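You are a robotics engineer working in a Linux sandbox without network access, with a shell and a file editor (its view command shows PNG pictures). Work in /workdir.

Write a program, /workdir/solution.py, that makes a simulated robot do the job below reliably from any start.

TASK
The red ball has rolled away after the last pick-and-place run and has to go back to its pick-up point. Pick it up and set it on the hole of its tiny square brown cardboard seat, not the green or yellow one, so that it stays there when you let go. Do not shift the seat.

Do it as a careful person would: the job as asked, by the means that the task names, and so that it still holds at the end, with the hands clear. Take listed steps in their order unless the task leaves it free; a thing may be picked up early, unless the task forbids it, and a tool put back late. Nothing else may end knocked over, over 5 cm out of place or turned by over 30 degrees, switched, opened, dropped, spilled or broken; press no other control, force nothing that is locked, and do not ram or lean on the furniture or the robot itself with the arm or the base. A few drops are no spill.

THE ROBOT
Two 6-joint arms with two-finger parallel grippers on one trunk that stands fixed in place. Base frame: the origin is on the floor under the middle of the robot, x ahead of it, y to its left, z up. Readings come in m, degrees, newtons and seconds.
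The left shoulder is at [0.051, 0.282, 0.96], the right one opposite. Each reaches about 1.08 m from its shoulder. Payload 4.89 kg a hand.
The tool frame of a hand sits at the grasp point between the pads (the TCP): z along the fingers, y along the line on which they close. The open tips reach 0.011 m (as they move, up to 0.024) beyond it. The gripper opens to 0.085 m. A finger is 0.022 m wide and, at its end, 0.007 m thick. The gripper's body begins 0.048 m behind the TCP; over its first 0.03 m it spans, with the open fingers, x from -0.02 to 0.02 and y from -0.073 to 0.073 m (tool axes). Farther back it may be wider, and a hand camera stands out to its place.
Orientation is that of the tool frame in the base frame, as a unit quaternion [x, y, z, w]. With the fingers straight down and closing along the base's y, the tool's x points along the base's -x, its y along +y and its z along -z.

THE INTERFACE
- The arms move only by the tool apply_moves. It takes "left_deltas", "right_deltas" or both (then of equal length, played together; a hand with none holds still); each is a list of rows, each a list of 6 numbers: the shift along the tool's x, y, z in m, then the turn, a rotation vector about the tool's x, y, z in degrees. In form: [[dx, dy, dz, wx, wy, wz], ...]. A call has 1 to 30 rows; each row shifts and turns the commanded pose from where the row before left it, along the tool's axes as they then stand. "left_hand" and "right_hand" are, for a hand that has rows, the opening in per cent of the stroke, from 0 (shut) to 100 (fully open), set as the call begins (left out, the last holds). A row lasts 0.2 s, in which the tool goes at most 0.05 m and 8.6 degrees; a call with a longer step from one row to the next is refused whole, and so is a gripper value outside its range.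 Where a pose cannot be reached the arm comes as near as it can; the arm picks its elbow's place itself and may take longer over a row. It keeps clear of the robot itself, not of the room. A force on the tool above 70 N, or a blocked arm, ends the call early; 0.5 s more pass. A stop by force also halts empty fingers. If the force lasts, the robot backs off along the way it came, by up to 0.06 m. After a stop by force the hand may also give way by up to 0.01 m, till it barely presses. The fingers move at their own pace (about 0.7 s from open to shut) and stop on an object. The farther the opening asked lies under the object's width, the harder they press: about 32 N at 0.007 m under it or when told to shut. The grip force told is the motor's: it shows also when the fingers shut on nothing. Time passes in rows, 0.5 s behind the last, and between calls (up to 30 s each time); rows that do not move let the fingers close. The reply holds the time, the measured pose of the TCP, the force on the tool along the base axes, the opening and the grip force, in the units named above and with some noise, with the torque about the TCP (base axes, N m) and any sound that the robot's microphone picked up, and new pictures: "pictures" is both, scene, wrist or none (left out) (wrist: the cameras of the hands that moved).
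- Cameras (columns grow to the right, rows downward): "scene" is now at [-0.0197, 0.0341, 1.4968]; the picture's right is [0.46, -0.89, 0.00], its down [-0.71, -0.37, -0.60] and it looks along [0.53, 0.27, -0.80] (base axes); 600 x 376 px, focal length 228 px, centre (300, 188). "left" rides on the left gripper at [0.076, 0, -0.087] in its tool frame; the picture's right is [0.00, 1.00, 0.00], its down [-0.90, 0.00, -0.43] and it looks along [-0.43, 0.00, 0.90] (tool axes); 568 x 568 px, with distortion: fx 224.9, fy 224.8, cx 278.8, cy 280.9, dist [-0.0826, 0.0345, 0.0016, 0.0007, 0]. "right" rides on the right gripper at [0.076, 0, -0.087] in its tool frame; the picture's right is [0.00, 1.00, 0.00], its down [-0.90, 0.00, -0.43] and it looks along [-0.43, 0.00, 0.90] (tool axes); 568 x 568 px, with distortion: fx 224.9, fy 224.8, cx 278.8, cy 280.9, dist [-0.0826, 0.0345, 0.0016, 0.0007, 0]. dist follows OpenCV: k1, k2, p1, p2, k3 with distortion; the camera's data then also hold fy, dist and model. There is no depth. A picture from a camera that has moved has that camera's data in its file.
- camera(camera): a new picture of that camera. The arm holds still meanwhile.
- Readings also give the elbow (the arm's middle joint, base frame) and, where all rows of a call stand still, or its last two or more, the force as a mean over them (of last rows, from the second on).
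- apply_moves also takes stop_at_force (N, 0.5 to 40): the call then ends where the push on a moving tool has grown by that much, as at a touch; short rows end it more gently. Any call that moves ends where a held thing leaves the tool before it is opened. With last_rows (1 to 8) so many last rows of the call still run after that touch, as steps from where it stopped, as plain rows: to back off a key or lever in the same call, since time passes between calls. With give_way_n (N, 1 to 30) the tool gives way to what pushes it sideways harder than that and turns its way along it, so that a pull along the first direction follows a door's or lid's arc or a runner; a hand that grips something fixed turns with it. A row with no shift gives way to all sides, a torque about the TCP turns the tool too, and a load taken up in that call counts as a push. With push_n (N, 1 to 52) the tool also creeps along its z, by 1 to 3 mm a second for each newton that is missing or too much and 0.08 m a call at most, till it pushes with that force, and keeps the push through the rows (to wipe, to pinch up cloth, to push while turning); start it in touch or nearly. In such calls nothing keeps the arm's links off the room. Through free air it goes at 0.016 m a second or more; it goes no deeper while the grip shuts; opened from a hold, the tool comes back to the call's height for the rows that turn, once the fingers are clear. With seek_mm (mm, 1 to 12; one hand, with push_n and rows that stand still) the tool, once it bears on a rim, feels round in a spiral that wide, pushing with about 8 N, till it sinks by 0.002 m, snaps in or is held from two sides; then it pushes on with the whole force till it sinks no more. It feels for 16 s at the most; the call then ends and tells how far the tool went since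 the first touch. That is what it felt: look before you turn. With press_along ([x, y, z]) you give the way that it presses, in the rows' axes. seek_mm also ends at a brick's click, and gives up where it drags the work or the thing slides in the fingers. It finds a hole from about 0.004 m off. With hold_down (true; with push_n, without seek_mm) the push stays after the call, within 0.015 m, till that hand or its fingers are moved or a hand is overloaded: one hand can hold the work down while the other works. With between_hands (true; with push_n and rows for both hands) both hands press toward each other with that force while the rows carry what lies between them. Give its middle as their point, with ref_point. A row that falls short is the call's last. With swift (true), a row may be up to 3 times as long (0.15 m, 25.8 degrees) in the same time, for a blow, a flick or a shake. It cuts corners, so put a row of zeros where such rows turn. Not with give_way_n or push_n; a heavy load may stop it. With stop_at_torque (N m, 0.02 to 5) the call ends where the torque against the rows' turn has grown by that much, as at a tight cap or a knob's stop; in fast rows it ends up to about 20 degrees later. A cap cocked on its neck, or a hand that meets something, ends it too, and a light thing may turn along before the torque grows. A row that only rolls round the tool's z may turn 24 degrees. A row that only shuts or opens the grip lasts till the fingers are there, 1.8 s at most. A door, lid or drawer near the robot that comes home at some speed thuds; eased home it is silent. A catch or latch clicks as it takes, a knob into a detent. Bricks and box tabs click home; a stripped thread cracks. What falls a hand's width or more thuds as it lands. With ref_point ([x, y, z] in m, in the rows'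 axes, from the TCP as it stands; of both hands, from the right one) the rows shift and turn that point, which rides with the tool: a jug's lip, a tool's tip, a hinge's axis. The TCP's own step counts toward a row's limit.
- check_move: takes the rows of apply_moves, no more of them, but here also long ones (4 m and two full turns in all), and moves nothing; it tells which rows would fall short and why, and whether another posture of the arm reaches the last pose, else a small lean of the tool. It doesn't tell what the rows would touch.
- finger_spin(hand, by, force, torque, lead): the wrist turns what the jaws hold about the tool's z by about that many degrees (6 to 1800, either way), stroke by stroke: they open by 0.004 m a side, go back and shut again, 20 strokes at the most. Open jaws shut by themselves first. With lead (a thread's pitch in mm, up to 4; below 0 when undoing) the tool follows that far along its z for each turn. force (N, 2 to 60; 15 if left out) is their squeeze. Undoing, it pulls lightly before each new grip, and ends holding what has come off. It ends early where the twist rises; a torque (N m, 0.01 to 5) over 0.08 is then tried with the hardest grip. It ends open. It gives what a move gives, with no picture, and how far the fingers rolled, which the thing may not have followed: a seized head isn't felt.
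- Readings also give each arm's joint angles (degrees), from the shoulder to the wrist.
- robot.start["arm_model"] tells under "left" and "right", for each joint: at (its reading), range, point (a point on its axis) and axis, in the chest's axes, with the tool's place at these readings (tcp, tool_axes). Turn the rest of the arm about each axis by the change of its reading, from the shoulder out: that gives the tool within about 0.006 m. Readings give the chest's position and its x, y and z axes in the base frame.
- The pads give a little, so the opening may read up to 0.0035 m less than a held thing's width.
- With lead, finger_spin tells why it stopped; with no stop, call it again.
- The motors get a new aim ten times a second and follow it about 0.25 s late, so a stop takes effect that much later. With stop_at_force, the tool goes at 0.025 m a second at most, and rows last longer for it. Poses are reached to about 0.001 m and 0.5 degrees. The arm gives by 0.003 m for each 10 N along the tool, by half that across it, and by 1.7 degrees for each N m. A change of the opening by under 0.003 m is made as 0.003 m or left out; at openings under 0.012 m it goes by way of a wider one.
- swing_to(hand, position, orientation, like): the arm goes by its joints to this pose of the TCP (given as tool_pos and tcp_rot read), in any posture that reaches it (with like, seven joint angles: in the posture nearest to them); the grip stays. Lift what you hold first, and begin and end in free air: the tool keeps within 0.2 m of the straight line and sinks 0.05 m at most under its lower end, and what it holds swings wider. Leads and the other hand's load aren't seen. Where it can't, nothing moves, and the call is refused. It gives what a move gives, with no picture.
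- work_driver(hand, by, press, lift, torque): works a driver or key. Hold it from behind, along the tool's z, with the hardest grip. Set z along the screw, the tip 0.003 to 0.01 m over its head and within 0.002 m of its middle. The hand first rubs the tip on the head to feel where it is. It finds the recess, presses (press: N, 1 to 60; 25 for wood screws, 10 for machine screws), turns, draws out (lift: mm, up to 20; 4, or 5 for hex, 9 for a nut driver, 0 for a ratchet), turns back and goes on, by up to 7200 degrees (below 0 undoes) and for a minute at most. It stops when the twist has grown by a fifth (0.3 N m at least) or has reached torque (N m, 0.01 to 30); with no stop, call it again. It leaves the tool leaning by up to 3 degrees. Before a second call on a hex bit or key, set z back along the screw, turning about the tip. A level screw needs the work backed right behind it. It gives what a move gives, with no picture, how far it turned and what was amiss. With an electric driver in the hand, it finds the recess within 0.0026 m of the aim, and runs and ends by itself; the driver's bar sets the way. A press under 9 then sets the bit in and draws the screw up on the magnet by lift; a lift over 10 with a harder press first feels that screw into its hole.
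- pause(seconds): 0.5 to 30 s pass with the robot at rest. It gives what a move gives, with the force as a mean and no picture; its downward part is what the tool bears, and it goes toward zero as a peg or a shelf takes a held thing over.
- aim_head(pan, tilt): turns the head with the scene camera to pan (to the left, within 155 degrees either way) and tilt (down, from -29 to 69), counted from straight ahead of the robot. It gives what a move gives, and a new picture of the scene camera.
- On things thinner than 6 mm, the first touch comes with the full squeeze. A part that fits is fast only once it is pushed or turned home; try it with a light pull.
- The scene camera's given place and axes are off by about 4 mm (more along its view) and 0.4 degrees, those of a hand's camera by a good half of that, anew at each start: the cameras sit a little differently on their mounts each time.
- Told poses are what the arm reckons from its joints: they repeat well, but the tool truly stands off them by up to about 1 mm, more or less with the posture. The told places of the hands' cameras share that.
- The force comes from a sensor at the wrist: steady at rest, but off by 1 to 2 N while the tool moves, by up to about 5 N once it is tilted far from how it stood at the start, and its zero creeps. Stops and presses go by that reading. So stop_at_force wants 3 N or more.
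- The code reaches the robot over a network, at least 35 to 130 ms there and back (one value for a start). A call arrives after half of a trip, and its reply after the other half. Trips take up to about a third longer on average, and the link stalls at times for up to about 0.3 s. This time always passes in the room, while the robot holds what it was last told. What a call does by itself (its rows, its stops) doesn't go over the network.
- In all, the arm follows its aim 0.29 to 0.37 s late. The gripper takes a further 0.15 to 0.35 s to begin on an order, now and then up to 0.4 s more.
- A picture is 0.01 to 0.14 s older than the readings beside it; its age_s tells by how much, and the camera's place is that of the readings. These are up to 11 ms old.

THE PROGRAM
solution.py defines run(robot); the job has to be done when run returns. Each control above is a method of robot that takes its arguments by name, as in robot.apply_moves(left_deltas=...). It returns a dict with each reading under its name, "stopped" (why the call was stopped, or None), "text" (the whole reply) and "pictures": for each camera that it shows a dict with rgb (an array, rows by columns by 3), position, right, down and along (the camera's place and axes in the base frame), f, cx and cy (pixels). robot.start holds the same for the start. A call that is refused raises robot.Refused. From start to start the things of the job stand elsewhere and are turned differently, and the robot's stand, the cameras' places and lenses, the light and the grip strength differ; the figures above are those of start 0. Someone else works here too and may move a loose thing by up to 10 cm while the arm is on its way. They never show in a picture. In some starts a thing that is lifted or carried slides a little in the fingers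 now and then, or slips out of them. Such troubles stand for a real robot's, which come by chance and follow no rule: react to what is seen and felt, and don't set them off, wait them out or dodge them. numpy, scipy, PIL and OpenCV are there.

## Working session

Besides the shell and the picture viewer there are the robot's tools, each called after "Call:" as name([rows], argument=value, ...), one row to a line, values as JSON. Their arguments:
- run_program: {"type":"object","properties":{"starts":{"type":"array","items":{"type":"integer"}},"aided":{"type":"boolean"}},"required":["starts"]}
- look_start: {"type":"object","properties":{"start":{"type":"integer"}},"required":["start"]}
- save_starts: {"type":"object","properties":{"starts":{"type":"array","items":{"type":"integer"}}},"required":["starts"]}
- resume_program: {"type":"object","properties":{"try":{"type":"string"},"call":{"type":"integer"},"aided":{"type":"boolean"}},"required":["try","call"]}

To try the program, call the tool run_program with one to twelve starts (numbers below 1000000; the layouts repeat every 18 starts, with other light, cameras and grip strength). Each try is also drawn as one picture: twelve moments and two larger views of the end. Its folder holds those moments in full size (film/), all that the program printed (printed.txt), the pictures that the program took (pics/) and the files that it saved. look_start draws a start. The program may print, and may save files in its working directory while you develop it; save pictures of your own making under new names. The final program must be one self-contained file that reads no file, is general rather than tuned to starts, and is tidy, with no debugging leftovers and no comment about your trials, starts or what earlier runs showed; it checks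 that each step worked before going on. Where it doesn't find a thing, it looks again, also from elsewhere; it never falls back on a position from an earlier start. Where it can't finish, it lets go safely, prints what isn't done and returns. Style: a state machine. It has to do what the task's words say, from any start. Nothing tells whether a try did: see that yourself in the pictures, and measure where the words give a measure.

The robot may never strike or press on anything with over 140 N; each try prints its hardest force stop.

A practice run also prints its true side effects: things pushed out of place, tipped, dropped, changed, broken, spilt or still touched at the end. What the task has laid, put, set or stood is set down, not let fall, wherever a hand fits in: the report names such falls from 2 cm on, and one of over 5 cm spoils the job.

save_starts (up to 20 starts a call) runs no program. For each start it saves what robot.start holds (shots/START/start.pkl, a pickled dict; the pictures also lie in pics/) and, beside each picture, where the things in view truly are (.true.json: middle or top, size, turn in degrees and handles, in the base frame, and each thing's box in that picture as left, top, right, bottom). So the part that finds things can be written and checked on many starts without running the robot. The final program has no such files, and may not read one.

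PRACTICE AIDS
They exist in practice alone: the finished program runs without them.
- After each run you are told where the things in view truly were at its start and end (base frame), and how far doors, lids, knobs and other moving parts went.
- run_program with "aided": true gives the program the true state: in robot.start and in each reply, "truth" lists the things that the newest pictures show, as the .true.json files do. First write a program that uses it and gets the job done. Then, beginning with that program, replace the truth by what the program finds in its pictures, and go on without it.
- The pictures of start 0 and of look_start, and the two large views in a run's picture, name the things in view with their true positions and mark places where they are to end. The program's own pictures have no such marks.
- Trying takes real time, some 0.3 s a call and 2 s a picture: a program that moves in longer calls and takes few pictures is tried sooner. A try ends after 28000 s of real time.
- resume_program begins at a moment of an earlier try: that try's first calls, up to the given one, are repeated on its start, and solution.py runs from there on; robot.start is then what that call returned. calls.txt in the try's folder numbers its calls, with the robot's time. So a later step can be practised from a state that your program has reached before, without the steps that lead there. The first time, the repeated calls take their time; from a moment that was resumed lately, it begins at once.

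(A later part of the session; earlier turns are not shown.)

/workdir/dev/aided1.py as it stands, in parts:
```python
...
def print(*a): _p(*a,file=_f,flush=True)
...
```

```bash
cd /workdir && sed -n '/grasp  ->/,$p' runs/006_start33/dbg.txt | sed 's/stopped in row.*as mu/TOUCH/' | cut -c1-175; ls runs/006_start33/pics/*.png | xargs -n1 basename | tr '\n' ' '; python - <<'E'
import glob,numpy as np
from PIL import Image
fs=sorted(glob.glob('/workdir/runs/006_start33/pics/*_right.png'))[-9:-1]
ims=[Image.open(f).crop((150,150,420,450)).resize((324,360),Image.LANCZOS) for f in fs]
W=Image.new('RGB',(324*4,720))
for i,m in enumerate(ims): W.paste(m,(324*(i%4),360*(i//4)))
W.save('/workdir/v/s33.png'); print([f[-13:] for f in fs])
E
```

```text
  grasp  -> carry 
  travel [ 0.5009 -0.0808  0.8712] None 0.0150 -> None r at [ 0.501  -0.0813  0.8713] F[0.7, -1.3, -3.6] w0.0328 t33.5 
  travel [ 0.8443 -0.0373  0.8712] <(3, 3)> 0.0200 -> None r at [ 0.8446 -0.0368  0.8715] F[0.8, -1.3, -3.0] w0.0325 t37.9 
  carry  -> aim 
  travel [ 0.8546 -0.007   0.8372] <(3, 3)> 0.0150 -> None r at [ 0.8546 -0.0066  0.838 ] F[1.4, -1.5, -3.6] w0.0325 t39.5 
  find_seat [0.9117 0.0058 0.7622] 0.0400 -> [0.9132 0.0058 0.7622] 
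  fit_hole [0.9132 0.0058 0.7622] -> [0.9145 0.0065 0.7622] 
  travel [ 0.8761 -0.0407  0.8372] <(3, 3)> 0.0150 -> None r at [ 0.876  -0.0412  0.8368] F[1.1, -1.6, -2.9] w0.0325 t41.1 
  find_seat [0.9117 0.0058 0.7622] 0.0400 -> [0.9126 0.0063 0.7622] 
  fit_hole [0.9126 0.0063 0.7622] -> [0.9145 0.0072 0.7622] 
  triangulate ([0.9145 0.0065 0.7622],[0.9145 0.0072 0.7622]) -> ([0.9139 0.0065 0.7648],0.0002) 
  aim  -> set_down 
  travel [0.9139 0.0065 0.7986] <(3, 3)> 0.0120 -> None r at [0.914  0.0073 0.7984] F[0.6, -1.2, -3.1] w0.0325 t43.2 
  ball_near [0.914  0.0073 0.7984] 0.0250 -> [0.9052 0.0035 0.8167] 
  travel [0.9227 0.0103 0.7712] <(3, 3)> 0.0120 -> None r at [0.923  0.0101 0.7715] F[1.4, -1.5, -3.4] w0.0325 t44.9 
  ball_near [0.923  0.0101 0.7715] 0.0250 -> [0.9138 0.0062 0.79  ] 
  travel [0.9231 0.0104 0.7541] <(3, 3)> 0.0005 -> TOUCH r at [0.9226 0.0102 0.7648] F[1.3, -1.7, -2.5] w0.0325 t49.7 
  ball_near [0.9226 0.0102 0.7648] 0.0250 -> [0.9137 0.0063 0.7831] 
  set_down  -> release 
  set_fingers 0.0440 -> None r at [0.9226 0.0102 0.7648] F[1.1, -1.1, -3.5] w0.0447 t51.5 
  travel [0.9142 0.0048 0.7998] <(3, 3)> 0.0070 -> None r at [0.9145 0.005  0.7992] F[0.9, -0.8, -3.2] w0.0447 t53.5 
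  release  -> verify 
  ball_near [0.9139 0.0065 0.7806] 0.0030 -> [0.9138 0.0065 0.7773] 
  travel [ 0.8985 -0.0051  0.8712] None 0.0150 -> None r at [ 0.8987 -0.0054  0.8713] F[1.1, -1.5, -3.1] w0.0447 t55.5 
  ball_near [0.9139 0.0065 0.7806] 0.0040 -> [0.9143 0.0067 0.7767] 
  travel [ 0.7875 -0.0742  0.9562] None 0.0300 -> None r at [ 0.7866 -0.0735  0.9555] F[1.2, -0.8, -3.2] w0.0447 t59.9 
  verify  -> None 
000_left.png 000_right.png 000_scene.png 001_right.png 002_left.png 007_right.png 009_right.png 013_right.png 015_right.png 018_right.png 023_right.png 030_right.png 032_right.png 034_right.png 037_right.png 039_right.png 043_right.png 047_right.png ['018_right.png', '023_right.png', '030_right.png', '032_right.png', '034_right.png', '037_right.png', '039_right.png', '043_right.png']
```

View /workdir/v/s33.png

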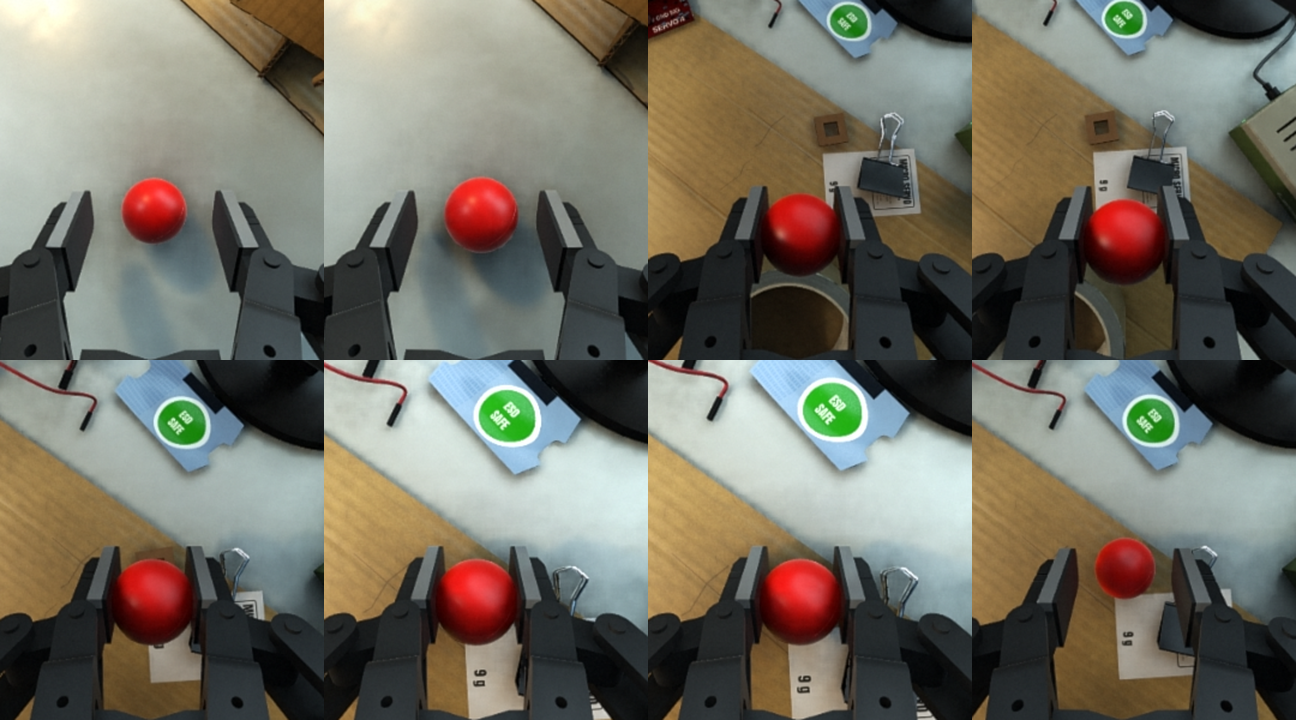

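Call:
run_program(starts=[100,101,102,103,104,105,106,107,108,109,110,111])

```text
start 100: the program ran to its end; ended at 57 s after 38 calls; force stops 0; side effects: none; picture: runs/007_start100/film.png
truly, at the start (base frame, m): red ball middle [0.565, -0.131, 0.766], turned -166.0 degrees; brown ball seat top [0.966, -0.044, 0.757], turned -48.0 degrees; lamp shade middle [0.676, 0.346, 1.127], turned to -0.0 degrees (shut 0.0, open -35.0); cardboard chute middle [0.705, -0.106, 0.792], turned -90.0 degrees; computer mouse middle [0.76, -0.275, 0.766], turned -98.0 degrees; right mouse button middle [0.782, -0.291, 0.774], slid to -0.0 (shut 0.0, open 0.001); left mouse button middle [0.786, -0.265, 0.774], slid to -0.0 (shut 0.0, open 0.001); white power cable middle [0.81, 0.229, 0.753]; duct tape roll middle [0.832, -0.094, 0.777], turned -90.0 degrees
truly, at the end (base frame, m): red ball middle [0.966, -0.044, 0.773], turned -173.0 degrees; brown ball seat top [0.966, -0.044, 0.757], turned -48.0 degrees; duct tape roll middle [0.832, -0.094, 0.777], turned -90.0 degrees; cardboard chute middle [0.705, -0.106, 0.792], turned -90.0 degrees; cardboard sheet middle [0.833, -0.028, 0.751], turned -92.0 degrees; binder clip jaw middle [0.955, -0.096, 0.761], turned to -0.0 degrees (shut 0.0, open 28.0); binder clip middle [0.954, -0.096, 0.76], turned -70.0 degrees; left mouse button middle [0.786, -0.265, 0.774], slid to -0.0 (shut 0.0, open 0.001); white card middle [0.947, -0.093, 0.753], turned -144.0 degrees; upper clip handle middle [0.983, -0.086, 0.759], turned to -0.0 degrees (shut 0.0, open 145.0); right mouse button middle [0.782, -0.291, 0.774], slid to -0.0 (shut 0.0, open 0.001); brown ball seat middle [0.966, -0.044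, 0.755], turned -48.0 degrees; computer mouse middle [0.76, -0.275, 0.766], turned -98.0 degrees; monitor screen middle [1.089, -0.056, 0.95], turned to -0.0 degrees (shut 0.0, open 16.0); beige computer lid middle [1.026, -0.185, 0.781], turned -112.0 degrees; mouse receiver plug middle [1.0, -0.225, 0.767], turned -22.0 degrees
truly, parts that move: lamp shade turns from 0 (shut) to -35 (open) degrees: -0 at the start, -0 to -0 on the way, -0 at the end; right mouse button slides from 0 (shut) to 1 (open) mm: -0 at the start, -0 to -0 on the way, -0 at the end; left mouse button slides from 0 (shut) to 1 (open) mm: -0 at the start, -0 to -0 on the way, -0 at the end; binder clip jaw turns from 0 (shut) to 28 (open) degrees: -0 at the start, -0 to -0 on the way, -0 at the end; mouse wheel turns from 0 (shut) to 360 (open) degrees: 0 at the start, 0 to 0 on the way, 0 at the end; upper clip handle turns from 0 (shut) to 145 (open) degrees: 0 at the start, 0 to 0 on the way, -0 at the end; lower clip handle turns from 0 (shut) to 176 (open) degrees: 0 at the start, 0 to 0 on the way, 0 at the end; monitor screen turns from 0 (shut) to 16 (open) degrees: -0 at the start, -0 to -0 on the way, -0 at the end
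Done: the red ball rests on its seat.

start 101: the program ran to its end; ended at 64 s after 39 calls; force stops 0; side effects: none; picture: runs/007_start101/film.png
truly, at the start (base frame, m): red ball middle [0.527, -0.002, 0.766], turned -20.0 degrees; brown ball seat top [0.916, 0.006, 0.757], turned -48.0 degrees; lamp shade middle [0.626, 0.396, 1.127], turned to -0.0 degrees (shut 0.0, open -35.0); right mouse button middle [0.732, -0.241, 0.774], slid to -0.0 (shut 0.0, open 0.001); computer mouse middle [0.71, -0.225, 0.766], turned -98.0 degrees; left mouse button middle [0.736, -0.215, 0.774], slid to -0.0 (shut 0.0, open 0.001); mouse wheel middle [0.736, -0.228, 0.773], turned to 0.0 degrees (shut 0.0, open 360.0); cardboard chute middle [0.655, -0.056, 0.792], turned -90.0 degrees; white power cable middle [0.76, 0.279, 0.753]; duct tape roll middle [0.782, -0.044, 0.777], turned -90.0 degrees; three-pin coupler middle [0.864, 0.21, 0.751], turned -50.0 degrees; marker pen middle [0.76, 0.45, 0.759], turned -20.0 degrees; white power plug middle [0.884, 0.214, 0.763], turned -125.0 degrees; three-pin plug middle [0.872, 0.201, 0.751], turned 40.0 degrees; cardboard sheet middle [0.783, 0.023, 0.751], turned -92.0 degrees; controller board middle [0.927, 0.205, 0.768], turned -35.0 degrees
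truly, at the end (base frame, m): red ball middle [0.916, 0.006, 0.773], turned -35.0 degrees; brown ball seat top [0.916, 0.006, 0.757], turned -48.0 degrees; duct tape roll middle [0.782, -0.044, 0.777], turned -90.0 degrees; cardboard chute middle [0.655, -0.056, 0.792], turned -90.0 degrees; cardboard sheet middle [0.783, 0.022, 0.751], turned -92.0 degrees; left mouse button middle [0.736, -0.215, 0.774], slid to -0.0 (shut 0.0, open 0.001); binder clip jaw middle [0.905, -0.046, 0.761], turned to -0.0 degrees (shut 0.0, open 28.0); binder clip middle [0.904, -0.046, 0.76], turned -70.0 degrees; white card middle [0.897, -0.043, 0.753], turned -144.0 degrees; mouse wheel middle [0.736, -0.228, 0.773], turned to 0.0 degrees (shut 0.0, open 360.0); lamp shade middle [0.626, 0.396, 1.127], turned to -0.0 degrees (shut 0.0, open -35.0); right mouse button middle [0.732, -0.241, 0.774], slid to -0.0 (shut 0.0, open 0.001); computer mouse middle [0.71, -0.225, 0.766], turned -98.0 degrees; upper clip handle middle [0.933, -0.036, 0.759], turned to -0.0 degrees (shut 0.0, open 145.0); monitor screen middle [1.039, -0.006, 0.95], turned to -0.0 degrees (shut 0.0, open 16.0); brown ball seat middle [0.916, 0.006, 0.755], turned -48.0 degrees
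truly, parts that move: lamp shade turns from 0 (shut) to -35 (open) degrees: -0 at the start, -0 to -0 on the way, -0 at the end; right mouse button slides from 0 (shut) to 1 (open) mm: -0 at the start, -0 to -0 on the way, -0 at the end; left mouse button slides from 0 (shut) to 1 (open) mm: -0 at the start, -0 to -0 on the way, -0 at the end; mouse wheel turns from 0 (shut) to 360 (open) degrees: 0 at the start, 0 to 0 on the way, 0 at the end; binder clip jaw turns from 0 (shut) to 28 (open) degrees: -0 at the start, -0 to -0 on the way, -0 at the end; upper clip handle turns from 0 (shut) to 145 (open) degrees: 0 at the start, 0 to 0 on the way, -0 at the end; lower clip handle turns from 0 (shut) to 176 (open) degrees: 0 at the start, 0 to 0 on the way, 0 at the end; monitor screen turns from 0 (shut) to 16 (open) degrees: -0 at the start, -0 to -0 on the way, -0 at the end
Done: the red ball rests on its seat.

start 102: the program ran to its end; ended at 60 s after 41 calls; force stops 0; side effects: none; picture: runs/007_start102/film.png
truly, at the start (base frame, m): red ball middle [0.526, 0.066, 0.766], turned 33.0 degrees; brown ball seat top [0.916, 0.106, 0.757], turned -48.0 degrees; lamp shade middle [0.626, 0.496, 1.127], turned to -0.0 degrees (shut 0.0, open -35.0); right mouse button middle [0.732, -0.141, 0.774], slid to -0.0 (shut 0.0, open 0.001); mouse wheel middle [0.736, -0.128, 0.773], turned to 0.0 degrees (shut 0.0, open 360.0); computer mouse middle [0.71, -0.125, 0.766], turned -98.0 degrees; left mouse button middle [0.736, -0.115, 0.774], slid to -0.0 (shut 0.0, open 0.001); white power cable middle [0.76, 0.379, 0.753]; cardboard chute middle [0.655, 0.044, 0.792], turned -90.0 degrees; lamp arm middle [0.793, 0.591, 1.189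], turned to -0.0 degrees (shut 0.0, open 30.0); marker pen middle [0.76, 0.55, 0.759], turned -20.0 degrees; three-pin coupler middle [0.864, 0.31, 0.751], turned -50.0 degrees; duct tape roll middle [0.782, 0.056, 0.777], turned -90.0 degrees; cardboard sheet middle [0.783, 0.123, 0.751], turned -92.0 degrees; white power plug middle [0.884, 0.314, 0.763], turned -125.0 degrees; three-pin plug middle [0.872, 0.301, 0.751], turned 40.0 degrees
truly, at the end (base frame, m): red ball middle [0.916, 0.106, 0.773], turned 19.0 degrees; brown ball seat top [0.916, 0.106, 0.757], turned -48.0 degrees; duct tape roll middle [0.782, 0.056, 0.777], turned -90.0 degrees; cardboard chute middle [0.655, 0.044, 0.792], turned -90.0 degrees; left mouse button middle [0.736, -0.115, 0.774], slid to -0.0 (shut 0.0, open 0.001); binder clip jaw middle [0.905, 0.054, 0.761], turned to -0.0 degrees (shut 0.0, open 28.0); binder clip middle [0.904, 0.054, 0.76], turned -70.0 degrees; white card middle [0.897, 0.057, 0.753], turned -144.0 degrees; cardboard sheet middle [0.783, 0.123, 0.751], turned -92.0 degrees; mouse wheel middle [0.736, -0.128, 0.773], turned to 0.0 degrees (shut 0.0, open 360.0); right mouse button middle [0.732, -0.141, 0.774], slid to -0.0 (shut 0.0, open 0.001); upper clip handle middle [0.933, 0.064, 0.759], turned to -0.0 degrees (shut 0.0, open 145.0); computer mouse middle [0.71, -0.125, 0.766], turned -98.0 degrees; monitor screen middle [1.04, 0.094, 0.95], turned to -0.0 degrees (shut 0.0, open 16.0); brown ball seat middle [0.916, 0.106, 0.755], turned -48.0 degrees; beige computer lid middle [0.976, -0.035, 0.781], turned -112.0 degrees
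truly, parts that move: lamp shade turns from 0 (shut) to -35 (open) degrees: -0 at the start, -0 to -0 on the way, -0 at the end; right mouse button slides from 0 (shut) to 1 (open) mm: -0 at the start, -0 to -0 on the way, -0 at the end; mouse wheel turns from 0 (shut) to 360 (open) degrees: 0 at the start, 0 to 0 on the way, 0 at the end; left mouse button slides from 0 (shut) to 1 (open) mm: -0 at the start, -0 to -0 on the way, -0 at the end; lamp arm turns from 0 (shut) to 30 (open) degrees: -0 at the start, -0 to -0 on the way, -0 at the end; binder clip jaw turns from 0 (shut) to 28 (open) degrees: -0 at the start, -0 to -0 on the way, -0 at the end; upper clip handle turns from 0 (shut) to 145 (open) degrees: 0 at the start, 0 to 0 on the way, -0 at the end; lower clip handle turns from 0 (shut) to 176 (open) degrees: 0 at the start, 0 to 0 on the way, 0 at the end
Done: the red ball rests on its seat.

start 103: the program ran to its end; ended at 71 s after 47 calls; force stops 0; side effects: none; picture: runs/007_start103/film.png
truly, at the start (base frame, m): red ball middle [0.561, -0.021, 0.766], turned -138.0 degrees; brown ball seat top [0.966, -0.044, 0.757], turned -48.0 degrees; lamp shade middle [0.676, 0.346, 1.127], turned to -0.0 degrees (shut 0.0, open -35.0); cardboard chute middle [0.705, -0.106, 0.792], turned -90.0 degrees; computer mouse middle [0.76, -0.275, 0.766], turned -98.0 degrees; left mouse button middle [0.786, -0.265, 0.774], slid to -0.0 (shut 0.0, open 0.001); right mouse button middle [0.782, -0.291, 0.774], slid to -0.0 (shut 0.0, open 0.001); mouse wheel middle [0.786, -0.278, 0.773], turned to 0.0 degrees (shut 0.0, open 360.0); duct tape roll middle [0.832, -0.094, 0.777], turned -90.0 degrees; white power cable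 middle [0.81, 0.229, 0.753]; cross screwdriver middle [0.665, 0.52, 0.765], turned -87.0 degrees; marker pen middle [0.81, 0.4, 0.759], turned -20.0 degrees; cardboard sheet middle [0.833, -0.028, 0.751], turned -92.0 degrees; yellow ball middle [0.75, 0.52, 0.77], turned -90.0 degrees; yellow ball seat middle [0.75, 0.52, 0.752], turned -70.0 degrees; lamp arm middle [0.843, 0.441, 1.189], turned to -0.0 degrees (shut 0.0, open 30.0)
truly, at the end (base frame, m): red ball middle [0.965, -0.045, 0.773], turned -155.0 degrees; brown ball seat top [0.965, -0.045, 0.757], turned -48.0 degrees; duct tape roll middle [0.832, -0.094, 0.777], turned -90.0 degrees; cardboard chute middle [0.705, -0.106, 0.792], turned -90.0 degrees; cardboard sheet middle [0.833, -0.028, 0.751], turned -92.0 degrees; binder clip jaw middle [0.955, -0.096, 0.761], turned to -0.0 degrees (shut 0.0, open 28.0); left mouse button middle [0.786, -0.265, 0.774], slid to -0.0 (shut 0.0, open 0.001); binder clip middle [0.954, -0.096, 0.76], turned -70.0 degrees; white card middle [0.947, -0.093, 0.753], turned -144.0 degrees; mouse wheel middle [0.786, -0.278, 0.773], turned to 0.0 degrees (shut 0.0, open 360.0); right mouse button middle [0.782, -0.291, 0.774], slid to -0.0 (shut 0.0, open 0.001); upper clip handle middle [0.983, -0.086, 0.759], turned to -0.0 degrees (shut 0.0, open 145.0); computer mouse middle [0.76, -0.275, 0.766], turned -98.0 degrees; brown ball seat middle [0.965, -0.045, 0.755], turned -48.0 degrees; monitor screen middle [1.089, -0.056, 0.95], turned to -0.0 degrees (shut 0.0, open 16.0); beige computer lid middle [1.026, -0.185, 0.781], turned -112.0 degrees
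truly, parts that move: lamp shade turns from 0 (shut) to -35 (open) degrees: -0 at the start, -0 to -0 on the way, -0 at the end; left mouse button slides from 0 (shut) to 1 (open) mm: -0 at the start, -0 to -0 on the way, -0 at the end; right mouse button slides from 0 (shut) to 1 (open) mm: -0 at the start, -0 to -0 on the way, -0 at the end; mouse wheel turns from 0 (shut) to 360 (open) degrees: 0 at the start, 0 to 0 on the way, 0 at the end; lamp arm turns from 0 (shut) to 30 (open) degrees: -0 at the start, -0 to -0 on the way, -0 at the end; binder clip jaw turns from 0 (shut) to 28 (open) degrees: -0 at the start, -0 to -0 on the way, -0 at the end; monitor screen turns from 0 (shut) to 16 (open) degrees: -0 at the start, -0 to -0 on the way, -0 at the end; upper clip handle turns from 0 (shut) to 145 (open) degrees: 0 at the start, 0 to 0 on the way, -0 at the end
Done: the red ball rests on its seat.

start 104: the program ran to its end; ended at 58 s after 39 calls; force stops 0; side effects: none; picture: runs/007_start104/film.png
truly, at the start (base frame, m): red ball middle [0.619, -0.1, 0.766], turned 78.0 degrees; brown ball seat top [0.966, -0.044, 0.757], turned -48.0 degrees; lamp shade middle [0.676, 0.346, 1.127], turned to -0.0 degrees (shut 0.0, open -35.0); cardboard chute middle [0.705, -0.106, 0.792], turned -90.0 degrees; computer mouse middle [0.76, -0.275, 0.766], turned -98.0 degrees; right mouse button middle [0.782, -0.291, 0.774], slid to -0.0 (shut 0.0, open 0.001); left mouse button middle [0.786, -0.265, 0.774], slid to -0.0 (shut 0.0, open 0.001); mouse wheel middle [0.786, -0.278, 0.773], turned to 0.0 degrees (shut 0.0, open 360.0); white power cable middle [0.81, 0.229, 0.753]; duct tape roll middle [0.832, -0.094, 0.777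], turned -90.0 degrees; marker pen middle [0.81, 0.4, 0.759], turned -20.0 degrees; cardboard sheet middle [0.833, -0.028, 0.751], turned -92.0 degrees; three-pin coupler middle [0.914, 0.16, 0.751], turned -50.0 degrees; white power plug middle [0.934, 0.164, 0.763], turned -125.0 degrees; three-pin plug middle [0.922, 0.151, 0.751], turned 40.0 degrees; cross screwdriver middle [0.665, 0.52, 0.765], turned -87.0 degrees
truly, at the end (base frame, m): red ball middle [0.966, -0.045, 0.773], turned 71.0 degrees; brown ball seat top [0.966, -0.045, 0.757], turned -48.0 degrees; duct tape roll middle [0.832, -0.094, 0.777], turned -90.0 degrees; cardboard chute middle [0.705, -0.106, 0.792], turned -90.0 degrees; cardboard sheet middle [0.833, -0.028, 0.751], turned -92.0 degrees; binder clip jaw middle [0.955, -0.096, 0.761], turned to -0.0 degrees (shut 0.0, open 28.0); left mouse button middle [0.786, -0.265, 0.774], slid to -0.0 (shut 0.0, open 0.001); binder clip middle [0.954, -0.096, 0.76], turned -70.0 degrees; white card middle [0.947, -0.093, 0.753], turned -144.0 degrees; mouse wheel middle [0.786, -0.278, 0.773], turned to 0.0 degrees (shut 0.0, open 360.0); right mouse button middle [0.782, -0.291, 0.774], slid to -0.0 (shut 0.0, open 0.001); upper clip handle middle [0.983, -0.086, 0.759], turned to -0.0 degrees (shut 0.0, open 145.0); brown ball seat middle [0.966, -0.045, 0.755], turned -48.0 degrees; computer mouse middle [0.76, -0.275, 0.766], turned -98.0 degrees; lower clip handle middle [0.983, -0.086, 0.754], turned to 0.0 degrees (shut 0.0, open 176.0); monitor screen middle [1.089, -0.056, 0.95], turned to -0.0 degrees (shut 0.0, open 16.0)
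truly, parts that move: lamp shade turns from 0 (shut) to -35 (open) degrees: -0 at the start, -0 to -0 on the way, -0 at the end; right mouse button slides from 0 (shut) to 1 (open) mm: -0 at the start, -0 to -0 on the way, -0 at the end; left mouse button slides from 0 (shut) to 1 (open) mm: -0 at the start, -0 to -0 on the way, -0 at the end; mouse wheel turns from 0 (shut) to 360 (open) degrees: 0 at the start, 0 to 0 on the way, 0 at the end; binder clip jaw turns from 0 (shut) to 28 (open) degrees: -0 at the start, -0 to -0 on the way, -0 at the end; upper clip handle turns from 0 (shut) to 145 (open) degrees: 0 at the start, 0 to 0 on the way, -0 at the end; lower clip handle turns from 0 (shut) to 176 (open) degrees: 0 at the start, 0 to 0 on the way, 0 at the end; monitor screen turns from 0 (shut) to 16 (open) degrees: -0 at the start, -0 to -0 on the way, -0 at the end
Done: the red ball rests on its seat.

start 105: the program ran to its end; ended at 57 s after 38 calls; force stops 0; side effects: none; picture: runs/007_start105/film.png
truly, at the start (base frame, m): red ball middle [0.523, -0.062, 0.766], turned 142.0 degrees; brown ball seat top [0.916, 0.006, 0.757], turned -48.0 degrees; lamp shade middle [0.626, 0.396, 1.127], turned to -0.0 degrees (shut 0.0, open -35.0); right mouse button middle [0.732, -0.241, 0.774], slid to -0.0 (shut 0.0, open 0.001); white power cable middle [0.76, 0.279, 0.753]; mouse wheel middle [0.736, -0.228, 0.773], turned to 0.0 degrees (shut 0.0, open 360.0); computer mouse middle [0.71, -0.225, 0.766], turned -98.0 degrees; left mouse button middle [0.736, -0.215, 0.774], slid to -0.0 (shut 0.0, open 0.001); cardboard chute middle [0.655, -0.056, 0.792], turned -90.0 degrees; cardboard sheet middle [0.783, 0.023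, 0.751], turned -92.0 degrees; three-pin coupler middle [0.864, 0.211, 0.751], turned -50.0 degrees; three-pin plug middle [0.872, 0.202, 0.751], turned 40.0 degrees; white power plug middle [0.884, 0.214, 0.763], turned -125.0 degrees; duct tape roll middle [0.782, -0.044, 0.777], turned -90.0 degrees; marker pen middle [0.76, 0.45, 0.759], turned -20.0 degrees; controller board middle [0.927, 0.205, 0.768], turned -35.0 degrees
truly, at the end (base frame, m): red ball middle [0.915, 0.006, 0.773], turned 131.0 degrees; brown ball seat top [0.915, 0.006, 0.757], turned -48.0 degrees; duct tape roll middle [0.782, -0.044, 0.777], turned -90.0 degrees; cardboard chute middle [0.655, -0.056, 0.792], turned -90.0 degrees; cardboard sheet middle [0.783, 0.023, 0.751], turned -92.0 degrees; binder clip jaw middle [0.905, -0.046, 0.761], turned to -0.0 degrees (shut 0.0, open 28.0); binder clip middle [0.904, -0.046, 0.76], turned -70.0 degrees; left mouse button middle [0.736, -0.215, 0.774], slid to -0.0 (shut 0.0, open 0.001); white card middle [0.897, -0.043, 0.753], turned -144.0 degrees; mouse wheel middle [0.736, -0.228, 0.773], turned to 0.0 degrees (shut 0.0, open 360.0); right mouse button middle [0.732, -0.241, 0.774], slid to -0.0 (shut 0.0, open 0.001); upper clip handle middle [0.933, -0.035, 0.759], turned to -0.0 degrees (shut 0.0, open 145.0); brown ball seat middle [0.915, 0.006, 0.755], turned -48.0 degrees; lamp shade middle [0.626, 0.396, 1.127], turned to -0.0 degrees (shut 0.0, open -35.0); computer mouse middle [0.71, -0.225, 0.766], turned -98.0 degrees; monitor screen middle [1.039, -0.006, 0.95], turned to -0.0 degrees (shut 0.0, open 16.0)
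truly, parts that move: lamp shade turns from 0 (shut) to -35 (open) degrees: -0 at the start, -0 to -0 on the way, -0 at the end; right mouse button slides from 0 (shut) to 1 (open) mm: -0 at the start, -0 to -0 on the way, -0 at the end; mouse wheel turns from 0 (shut) to 360 (open) degrees: 0 at the start, 0 to 0 on the way, 0 at the end; left mouse button slides from 0 (shut) to 1 (open) mm: -0 at the start, -0 to -0 on the way, -0 at the end; binder clip jaw turns from 0 (shut) to 28 (open) degrees: -0 at the start, -0 to -0 on the way, -0 at the end; upper clip handle turns from 0 (shut) to 145 (open) degrees: 0 at the start, 0 to 0 on the way, -0 at the end; lower clip handle turns from 0 (shut) to 176 (open) degrees: 0 at the start, 0 to 0 on the way, 0 at the end; monitor screen turns from 0 (shut) to 16 (open) degrees: -0 at the start, -0 to -0 on the way, -0 at the end
Done: the red ball rests on its seat.

start 106: the program ran to its end; ended at 56 s after 38 calls; force stops 0; side effects: none; picture: runs/007_start106/film.png
truly, at the start (base frame, m): red ball middle [0.565, 0.037, 0.766], turned 162.0 degrees; brown ball seat top [0.966, 0.056, 0.757], turned -48.0 degrees; computer mouse middle [0.76, -0.175, 0.766], turned -98.0 degrees; right mouse button middle [0.782, -0.191, 0.774], slid to -0.0 (shut 0.0, open 0.001); mouse wheel middle [0.786, -0.178, 0.773], turned to 0.0 degrees (shut 0.0, open 360.0); left mouse button middle [0.786, -0.165, 0.774], slid to -0.0 (shut 0.0, open 0.001); lamp shade middle [0.676, 0.446, 1.127], turned to -0.0 degrees (shut 0.0, open -35.0); cardboard chute middle [0.705, -0.006, 0.792], turned -90.0 degrees; white power cable middle [0.81, 0.329, 0.753]; duct tape roll middle [0.832, 0.006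, 0.777], turned -90.0 degrees; cardboard sheet middle [0.833, 0.072, 0.751], turned -92.0 degrees; three-pin coupler middle [0.914, 0.26, 0.751], turned -50.0 degrees; three-pin plug middle [0.922, 0.251, 0.751], turned 40.0 degrees; white power plug middle [0.934, 0.264, 0.763], turned -125.0 degrees; marker pen middle [0.81, 0.5, 0.759], turned -20.0 degrees; mouse receiver plug middle [1.0, -0.125, 0.767], turned -22.0 degrees
truly, at the end (base frame, m): red ball middle [0.966, 0.056, 0.773], turned 147.0 degrees; brown ball seat top [0.966, 0.056, 0.757], turned -48.0 degrees; duct tape roll middle [0.832, 0.006, 0.777], turned -90.0 degrees; cardboard chute middle [0.705, -0.006, 0.792], turned -90.0 degrees; cardboard sheet middle [0.833, 0.072, 0.751], turned -92.0 degrees; left mouse button middle [0.786, -0.165, 0.774], slid to -0.0 (shut 0.0, open 0.001); binder clip jaw middle [0.955, 0.004, 0.761], turned to -0.0 degrees (shut 0.0, open 28.0); binder clip middle [0.954, 0.004, 0.76], turned -70.0 degrees; white card middle [0.947, 0.007, 0.753], turned -144.0 degrees; mouse wheel middle [0.786, -0.178, 0.773], turned to 0.0 degrees (shut 0.0, open 360.0); right mouse button middle [0.782, -0.191, 0.774], slid to -0.0 (shut 0.0, open 0.001); computer mouse middle [0.76, -0.175, 0.766], turned -98.0 degrees; upper clip handle middle [0.983, 0.014, 0.759], turned to -0.0 degrees (shut 0.0, open 145.0); brown ball seat middle [0.966, 0.056, 0.755], turned -48.0 degrees; monitor screen middle [1.09, 0.044, 0.95], turned to -0.0 degrees (shut 0.0, open 16.0); beige computer lid middle [1.026, -0.085, 0.781], turned -112.0 degrees
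truly, parts that move: right mouse button slides from 0 (shut) to 1 (open) mm: -0 at the start, -0 to -0 on the way, -0 at the end; mouse wheel turns from 0 (shut) to 360 (open) degrees: 0 at the start, 0 to 0 on the way, 0 at the end; left mouse button slides from 0 (shut) to 1 (open) mm: -0 at the start, -0 to -0 on the way, -0 at the end; lamp shade turns from 0 (shut) to -35 (open) degrees: -0 at the start, -0 to -0 on the way, -0 at the end; binder clip jaw turns from 0 (shut) to 28 (open) degrees: -0 at the start, -0 to -0 on the way, -0 at the end; upper clip handle turns from 0 (shut) to 145 (open) degrees: 0 at the start, 0 to 0 on the way, -0 at the end; monitor screen turns from 0 (shut) to 16 (open) degrees: -0 at the start, -0 to -0 on the way, -0 at the end; lower clip handle turns from 0 (shut) to 176 (open) degrees: 0 at the start, 0 to 0 on the way, 0 at the end
Done: the red ball rests on its seat.

start 107: the program ran to its end; ended at 55 s after 38 calls; force stops 0; side effects: none; picture: runs/007_start107/film.png
truly, at the start (base frame, m): red ball middle [0.564, 0.028, 0.766], turned 129.0 degrees; brown ball seat top [0.966, 0.056, 0.757], turned -48.0 degrees; lamp shade middle [0.676, 0.446, 1.127], turned to -0.0 degrees (shut 0.0, open -35.0); white power cable middle [0.81, 0.329, 0.753]; computer mouse middle [0.76, -0.175, 0.766], turned -98.0 degrees; cardboard chute middle [0.705, -0.006, 0.792], turned -90.0 degrees; right mouse button middle [0.782, -0.191, 0.774], slid to -0.0 (shut 0.0, open 0.001); left mouse button middle [0.786, -0.165, 0.774], slid to -0.0 (shut 0.0, open 0.001); mouse wheel middle [0.786, -0.178, 0.773], turned to 0.0 degrees (shut 0.0, open 360.0); cardboard sheet middle [0.833, 0.072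, 0.751], turned -92.0 degrees; three-pin coupler middle [0.914, 0.26, 0.751], turned -50.0 degrees; marker pen middle [0.81, 0.5, 0.759], turned -20.0 degrees; three-pin plug middle [0.922, 0.251, 0.751], turned 40.0 degrees; white power plug middle [0.934, 0.264, 0.763], turned -125.0 degrees; duct tape roll middle [0.832, 0.006, 0.777], turned -90.0 degrees; lamp arm middle [0.843, 0.541, 1.189], turned to -0.0 degrees (shut 0.0, open 30.0)
truly, at the end (base frame, m): red ball middle [0.966, 0.055, 0.773], turned 115.0 degrees; brown ball seat top [0.966, 0.055, 0.757], turned -48.0 degrees; duct tape roll middle [0.832, 0.006, 0.777], turned -90.0 degrees; cardboard chute middle [0.705, -0.006, 0.792], turned -90.0 degrees; cardboard sheet middle [0.833, 0.072, 0.751], turned -92.0 degrees; left mouse button middle [0.786, -0.165, 0.774], slid to -0.0 (shut 0.0, open 0.001); binder clip jaw middle [0.955, 0.004, 0.761], turned to -0.0 degrees (shut 0.0, open 28.0); binder clip middle [0.954, 0.004, 0.76], turned -70.0 degrees; white card middle [0.947, 0.007, 0.753], turned -144.0 degrees; mouse wheel middle [0.786, -0.178, 0.773], turned to 0.0 degrees (shut 0.0, open 360.0); right mouse button middle [0.782, -0.191, 0.774], slid to -0.0 (shut 0.0, open 0.001); upper clip handle middle [0.983, 0.014, 0.759], turned to -0.0 degrees (shut 0.0, open 145.0); computer mouse middle [0.76, -0.175, 0.766], turned -98.0 degrees; brown ball seat middle [0.966, 0.055, 0.755], turned -48.0 degrees; monitor screen middle [1.09, 0.044, 0.95], turned to -0.0 degrees (shut 0.0, open 16.0); beige computer lid middle [1.026, -0.085, 0.781], turned -112.0 degrees
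truly, parts that move: lamp shade turns from 0 (shut) to -35 (open) degrees: -0 at the start, -0 to -0 on the way, -0 at the end; right mouse button slides from 0 (shut) to 1 (open) mm: -0 at the start, -0 to -0 on the way, -0 at the end; left mouse button slides from 0 (shut) to 1 (open) mm: -0 at the start, -0 to -0 on the way, -0 at the end; mouse wheel turns from 0 (shut) to 360 (open) degrees: 0 at the start, 0 to 0 on the way, 0 at the end; lamp arm turns from 0 (shut) to 30 (open) degrees: -0 at the start, -0 to -0 on the way, -0 at the end; binder clip jaw turns from 0 (shut) to 28 (open) degrees: -0 at the start, -0 to -0 on the way, -0 at the end; upper clip handle turns from 0 (shut) to 145 (open) degrees: 0 at the start, 0 to 0 on the way, -0 at the end; monitor screen turns from 0 (shut) to 16 (open) degrees: -0 at the start, -0 to -0 on the way, -0 at the end
Done: the red ball rests on its seat.

start 108: the program ran to its end; ended at 59 s after 38 calls; force stops 0; side effects: none; picture: runs/007_start108/film.png
truly, at the start (base frame, m): red ball middle [0.577, -0.007, 0.766], turned -15.0 degrees; brown ball seat top [0.916, 0.056, 0.757], turned -48.0 degrees; right mouse button middle [0.732, -0.191, 0.774], slid to -0.0 (shut 0.0, open 0.001); mouse wheel middle [0.736, -0.178, 0.773], turned to 0.0 degrees (shut 0.0, open 360.0); left mouse button middle [0.736, -0.165, 0.774], slid to -0.0 (shut 0.0, open 0.001); computer mouse middle [0.71, -0.175, 0.766], turned -98.0 degrees; lamp shade middle [0.626, 0.446, 1.127], turned to -0.0 degrees (shut 0.0, open -35.0); cardboard chute middle [0.655, -0.006, 0.792], turned -90.0 degrees; white power cable middle [0.76, 0.329, 0.753]; duct tape roll middle [0.782, 0.006, 0.777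], turned -90.0 degrees; cardboard sheet middle [0.783, 0.073, 0.751], turned -92.0 degrees; mouse receiver plug middle [0.95, -0.125, 0.767], turned -22.0 degrees; monitor power button middle [1.015, -0.11, 0.834], slid to -0.0 (shut 0.0, open 0.002); beige computer lid middle [0.976, -0.085, 0.781], turned -112.0 degrees; three-pin coupler middle [0.864, 0.26, 0.751], turned -50.0 degrees; three-pin plug middle [0.872, 0.251, 0.751], turned 40.0 degrees
truly, at the end (base frame, m): red ball middle [0.916, 0.055, 0.773], turned -25.0 degrees; brown ball seat top [0.916, 0.055, 0.757], turned -48.0 degrees; duct tape roll middle [0.782, 0.006, 0.777], turned -90.0 degrees; cardboard chute middle [0.655, -0.006, 0.792], turned -90.0 degrees; left mouse button middle [0.736, -0.165, 0.774], slid to -0.0 (shut 0.0, open 0.001); binder clip jaw middle [0.905, 0.004, 0.761], turned to -0.0 degrees (shut 0.0, open 28.0); cardboard sheet middle [0.783, 0.072, 0.751], turned -92.0 degrees; binder clip middle [0.904, 0.004, 0.76], turned -70.0 degrees; white card middle [0.897, 0.007, 0.753], turned -144.0 degrees; mouse wheel middle [0.736, -0.178, 0.773], turned to 0.0 degrees (shut 0.0, open 360.0); right mouse button middle [0.732, -0.191, 0.774], slid to -0.0 (shut 0.0, open 0.001); computer mouse middle [0.71, -0.175, 0.766], turned -98.0 degrees; upper clip handle middle [0.933, 0.014, 0.759], turned to -0.0 degrees (shut 0.0, open 145.0); brown ball seat middle [0.916, 0.055, 0.755], turned -48.0 degrees; monitor screen middle [1.04, 0.044, 0.95], turned to -0.0 degrees (shut 0.0, open 16.0); beige computer lid middle [0.976, -0.085, 0.781], turned -112.0 degrees
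truly, parts that move: right mouse button slides from 0 (shut) to 1 (open) mm: -0 at the start, -0 to -0 on the way, -0 at the end; mouse wheel turns from 0 (shut) to 360 (open) degrees: 0 at the start, 0 to 0 on the way, 0 at the end; left mouse button slides from 0 (shut) to 1 (open) mm: -0 at the start, -0 to -0 on the way, -0 at the end; lamp shade turns from 0 (shut) to -35 (open) degrees: -0 at the start, -0 to -0 on the way, -0 at the end; monitor power button slides from 0 (shut) to 2 (open) mm: -0 at the start, -0 to -0 on the way, -0 at the end; binder clip jaw turns from 0 (shut) to 28 (open) degrees: -0 at the start, -0 to -0 on the way, -0 at the end; upper clip handle turns from 0 (shut) to 145 (open) degrees: 0 at the start, 0 to 0 on the way, -0 at the end; lower clip handle turns from 0 (shut) to 176 (open) degrees: 0 at the start, 0 to 0 on the way, 0 at the end
Done: the red ball rests on its seat.

start 109: the program ran to its end; ended at 57 s after 38 calls; force stops 0; side effects: none; picture: runs/007_start109/film.png
truly, at the start (base frame, m): red ball middle [0.591, -0.004, 0.766], turned 10.0 degrees; brown ball seat top [0.916, -0.044, 0.757], turned -48.0 degrees; lamp shade middle [0.626, 0.346, 1.127], turned to -0.0 degrees (shut 0.0, open -35.0); computer mouse middle [0.71, -0.275, 0.766], turned -98.0 degrees; right mouse button middle [0.732, -0.291, 0.774], slid to -0.0 (shut 0.0, open 0.001); left mouse button middle [0.736, -0.265, 0.774], slid to -0.0 (shut 0.0, open 0.001); mouse wheel middle [0.736, -0.278, 0.773], turned to 0.0 degrees (shut 0.0, open 360.0); cardboard chute middle [0.655, -0.106, 0.792], turned -90.0 degrees; duct tape roll middle [0.782, -0.094, 0.777], turned -90.0 degrees; white power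 cable middle [0.76, 0.229, 0.753]; cardboard sheet middle [0.783, -0.027, 0.751], turned -92.0 degrees; cross screwdriver middle [0.615, 0.52, 0.765], turned -87.0 degrees; marker pen middle [0.76, 0.4, 0.759], turned -20.0 degrees; mouse receiver plug middle [0.95, -0.225, 0.767], turned -22.0 degrees; yellow ball middle [0.7, 0.52, 0.77], turned -90.0 degrees; binder clip middle [0.904, -0.096, 0.76], turned -70.0 degrees
truly, at the end (base frame, m): red ball middle [0.916, -0.045, 0.773], turned -5.0 degrees; brown ball seat top [0.916, -0.045, 0.757], turned -48.0 degrees; duct tape roll middle [0.782, -0.094, 0.777], turned -90.0 degrees; cardboard chute middle [0.655, -0.106, 0.792], turned -90.0 degrees; cardboard sheet middle [0.783, -0.028, 0.751], turned -92.0 degrees; binder clip jaw middle [0.905, -0.096, 0.761], turned to -0.0 degrees (shut 0.0, open 28.0); left mouse button middle [0.736, -0.265, 0.774], slid to -0.0 (shut 0.0, open 0.001); binder clip middle [0.904, -0.096, 0.76], turned -70.0 degrees; white card middle [0.897, -0.093, 0.753], turned -144.0 degrees; mouse wheel middle [0.736, -0.278, 0.773], turned to 0.0 degrees (shut 0.0, open 360.0); lamp shade middle [0.626, 0.346, 1.127], turned to -0.0 degrees (shut 0.0, open -35.0); right mouse button middle [0.732, -0.291, 0.774], slid to -0.0 (shut 0.0, open 0.001); upper clip handle middle [0.933, -0.086, 0.759], turned to -0.0 degrees (shut 0.0, open 145.0); brown ball seat middle [0.916, -0.045, 0.755], turned -48.0 degrees; computer mouse middle [0.71, -0.275, 0.766], turned -98.0 degrees; monitor screen middle [1.039, -0.056, 0.95], turned to -0.0 degrees (shut 0.0, open 16.0)
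truly, parts that move: lamp shade turns from 0 (shut) to -35 (open) degrees: -0 at the start, -0 to -0 on the way, -0 at the end; right mouse button slides from 0 (shut) to 1 (open) mm: -0 at the start, -0 to -0 on the way, -0 at the end; left mouse button slides from 0 (shut) to 1 (open) mm: -0 at the start, -0 to -0 on the way, -0 at the end; mouse wheel turns from 0 (shut) to 360 (open) degrees: 0 at the start, 0 to 0 on the way, 0 at the end; binder clip jaw turns from 0 (shut) to 28 (open) degrees: -0 at the start, -0 to -0 on the way, -0 at the end; upper clip handle turns from 0 (shut) to 145 (open) degrees: 0 at the start, 0 to 0 on the way, -0 at the end; monitor screen turns from 0 (shut) to 16 (open) degrees: -0 at the start, -0 to -0 on the way, -0 at the end; lower clip handle turns from 0 (shut) to 176 (open) degrees: 0 at the start, 0 to 0 on the way, 0 at the end
Done: the red ball rests on its seat.

start 110: the program ran to its end; ended at 71 s after 41 calls; force stops 0; side effects: none; picture: runs/007_start110/film.png
truly, at the start (base frame, m): red ball middle [0.669, 0.049, 0.766], turned -149.0 degrees; brown ball seat top [1.016, 0.056, 0.757], turned -48.0 degrees; lamp shade middle [0.726, 0.446, 1.127], turned to -0.0 degrees (shut 0.0, open -35.0); computer mouse middle [0.81, -0.175, 0.766], turned -98.0 degrees; right mouse button middle [0.832, -0.191, 0.774], slid to -0.0 (shut 0.0, open 0.001); left mouse button middle [0.836, -0.165, 0.774], slid to -0.0 (shut 0.0, open 0.001); cardboard chute middle [0.755, -0.006, 0.792], turned -90.0 degrees; white power cable middle [0.86, 0.329, 0.753]; duct tape roll middle [0.882, 0.006, 0.777], turned -90.0 degrees
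truly, at the end (base frame, m): red ball middle [1.016, 0.056, 0.773], turned -140.0 degrees; brown ball seat top [1.016, 0.056, 0.757], turned -48.0 degrees; cardboard sheet middle [0.883, 0.072, 0.751], turned -92.0 degrees; duct tape roll middle [0.882, 0.006, 0.777], turned -90.0 degrees; cardboard chute middle [0.755, -0.006, 0.792], turned -90.0 degrees; brown jumper wire middle [1.068, 0.21, 0.809]; red jumper wire middle [1.068, 0.213, 0.809]; binder clip jaw middle [1.005, 0.004, 0.761], turned to -0.0 degrees (shut 0.0, open 28.0); red jumper wire middle [1.066, 0.185, 0.783]; white card middle [0.997, 0.007, 0.753], turned -144.0 degrees; binder clip middle [1.004, 0.004, 0.76], turned -70.0 degrees; monitor screen middle [1.14, 0.044, 0.95], turned to -0.0 degrees (shut 0.0, open 16.0); upper clip handle middle [1.033, 0.014, 0.759], turned to -0.0 degrees (shut 0.0, open 145.0); lower clip handle middle [1.033, 0.014, 0.754], turned to 0.0 degrees (shut 0.0, open 176.0); controller board middle [1.027, 0.255, 0.768], turned -35.0 degrees; single wire socket middle [1.072, 0.148, 0.751], turned -170.0 degrees
truly, parts that move: lamp shade turns from 0 (shut) to -35 (open) degrees: -0 at the start, -0 to -0 on the way, -0 at the end; right mouse button slides from 0 (shut) to 1 (open) mm: -0 at the start, -0 to -0 on the way, -0 at the end; left mouse button slides from 0 (shut) to 1 (open) mm: -0 at the start, -0 to -0 on the way, -0 at the end; mouse wheel turns from 0 (shut) to 360 (open) degrees: 0 at the start, 0 to 0 on the way, 0 at the end; binder clip jaw turns from 0 (shut) to 28 (open) degrees: -0 at the start, -0 to -0 on the way, -0 at the end; upper clip handle turns from 0 (shut) to 145 (open) degrees: 0 at the start, 0 to 0 on the way,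 -0 at the end; lower clip handle turns from 0 (shut) to 176 (open) degrees: 0 at the start, 0 to 0 on the way, 0 at the end; monitor screen turns from 0 (shut) to 16 (open) degrees: -0 at the start, -0 to -0 on the way, -0 at the end
Done: the red ball rests on its seat.

start 111: the program ran to its end; ended at 60 s after 39 calls; force stops 0; side effects: none; picture: runs/007_start111/film.png
truly, at the start (base frame, m): red ball middle [0.717, -0.152, 0.766], turned -122.0 degrees; brown ball seat top [1.066, -0.094, 0.757], turned -48.0 degrees; lamp shade middle [0.776, 0.296, 1.127], turned to -0.0 degrees (shut 0.0, open -35.0); white power cable middle [0.91, 0.179, 0.753]; cardboard chute middle [0.805, -0.156, 0.792], turned -90.0 degrees; computer mouse middle [0.86, -0.325, 0.766], turned -98.0 degrees; cross screwdriver middle [0.765, 0.47, 0.765], turned -87.0 degrees; marker pen middle [0.91, 0.35, 0.759], turned -20.0 degrees; right mouse button middle [0.882, -0.341, 0.774], slid to -0.0 (shut 0.0, open 0.001); left mouse button middle [0.886, -0.315, 0.774], slid to -0.0 (shut 0.0, open 0.001); mouse wheel middle [0.886, -0.328, 0.773], turned to 0.0 degrees (shut 0.0, open 360.0); yellow ball middle [0.85, 0.47, 0.77], turned -90.0 degrees
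truly, at the end (base frame, m): red ball middle [1.066, -0.094, 0.773], turned -127.0 degrees; brown ball seat top [1.066, -0.094, 0.757], turned -48.0 degrees; duct tape roll middle [0.932, -0.144, 0.777], turned -90.0 degrees; cardboard chute middle [0.805, -0.156, 0.792], turned -90.0 degrees; cardboard sheet middle [0.933, -0.077, 0.751], turned -92.0 degrees; binder clip jaw middle [1.055, -0.146, 0.761], turned to -0.0 degrees (shut 0.0, open 28.0); binder clip middle [1.054, -0.146, 0.76], turned -70.0 degrees; white card middle [1.047, -0.143, 0.753], turned -144.0 degrees; left mouse button middle [0.886, -0.315, 0.774], slid to -0.0 (shut 0.0, open 0.001); mouse wheel middle [0.886, -0.328, 0.773], turned to 0.0 degrees (shut 0.0, open 360.0); brown ball seat middle [1.066, -0.094, 0.755], turned -48.0 degrees; upper clip handle middle [1.083, -0.135, 0.759], turned to -0.0 degrees (shut 0.0, open 145.0); right mouse button middle [0.882, -0.341, 0.774], slid to -0.0 (shut 0.0, open 0.001); computer mouse middle [0.86, -0.325, 0.766], turned -98.0 degrees; monitor screen middle [1.189, -0.106, 0.95], turned to -0.0 degrees (shut 0.0, open 16.0); beige computer lid middle [1.127, -0.234, 0.781], turned -112.0 degrees
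truly, parts that move: lamp shade turns from 0 (shut) to -35 (open) degrees: -0 at the start, -0 to -0 on the way, -0 at the end; right mouse button slides from 0 (shut) to 1 (open) mm: -0 at the start, -0 to -0 on the way, -0 at the end; left mouse button slides from 0 (shut) to 1 (open) mm: -0 at the start, -0 to -0 on the way, -0 at the end; mouse wheel turns from 0 (shut) to 360 (open) degrees: 0 at the start, 0 to 0 on the way, 0 at the end; binder clip jaw turns from 0 (shut) to 28 (open) degrees: -0 at the start, -0 to -0 on the way, -0 at the end; upper clip handle turns from 0 (shut) to 145 (open) degrees: 0 at the start, 0 to 0 on the way, -0 at the end; lower clip handle turns from 0 (shut) to 176 (open) degrees: 0 at the start, 0 to 0 on the way, 0 at the end; monitor screen turns from 0 (shut) to 16 (open) degrees: -0 at the start, -0 to -0 on the way, -0 at the end
Done: the red ball rests on its seat.
```

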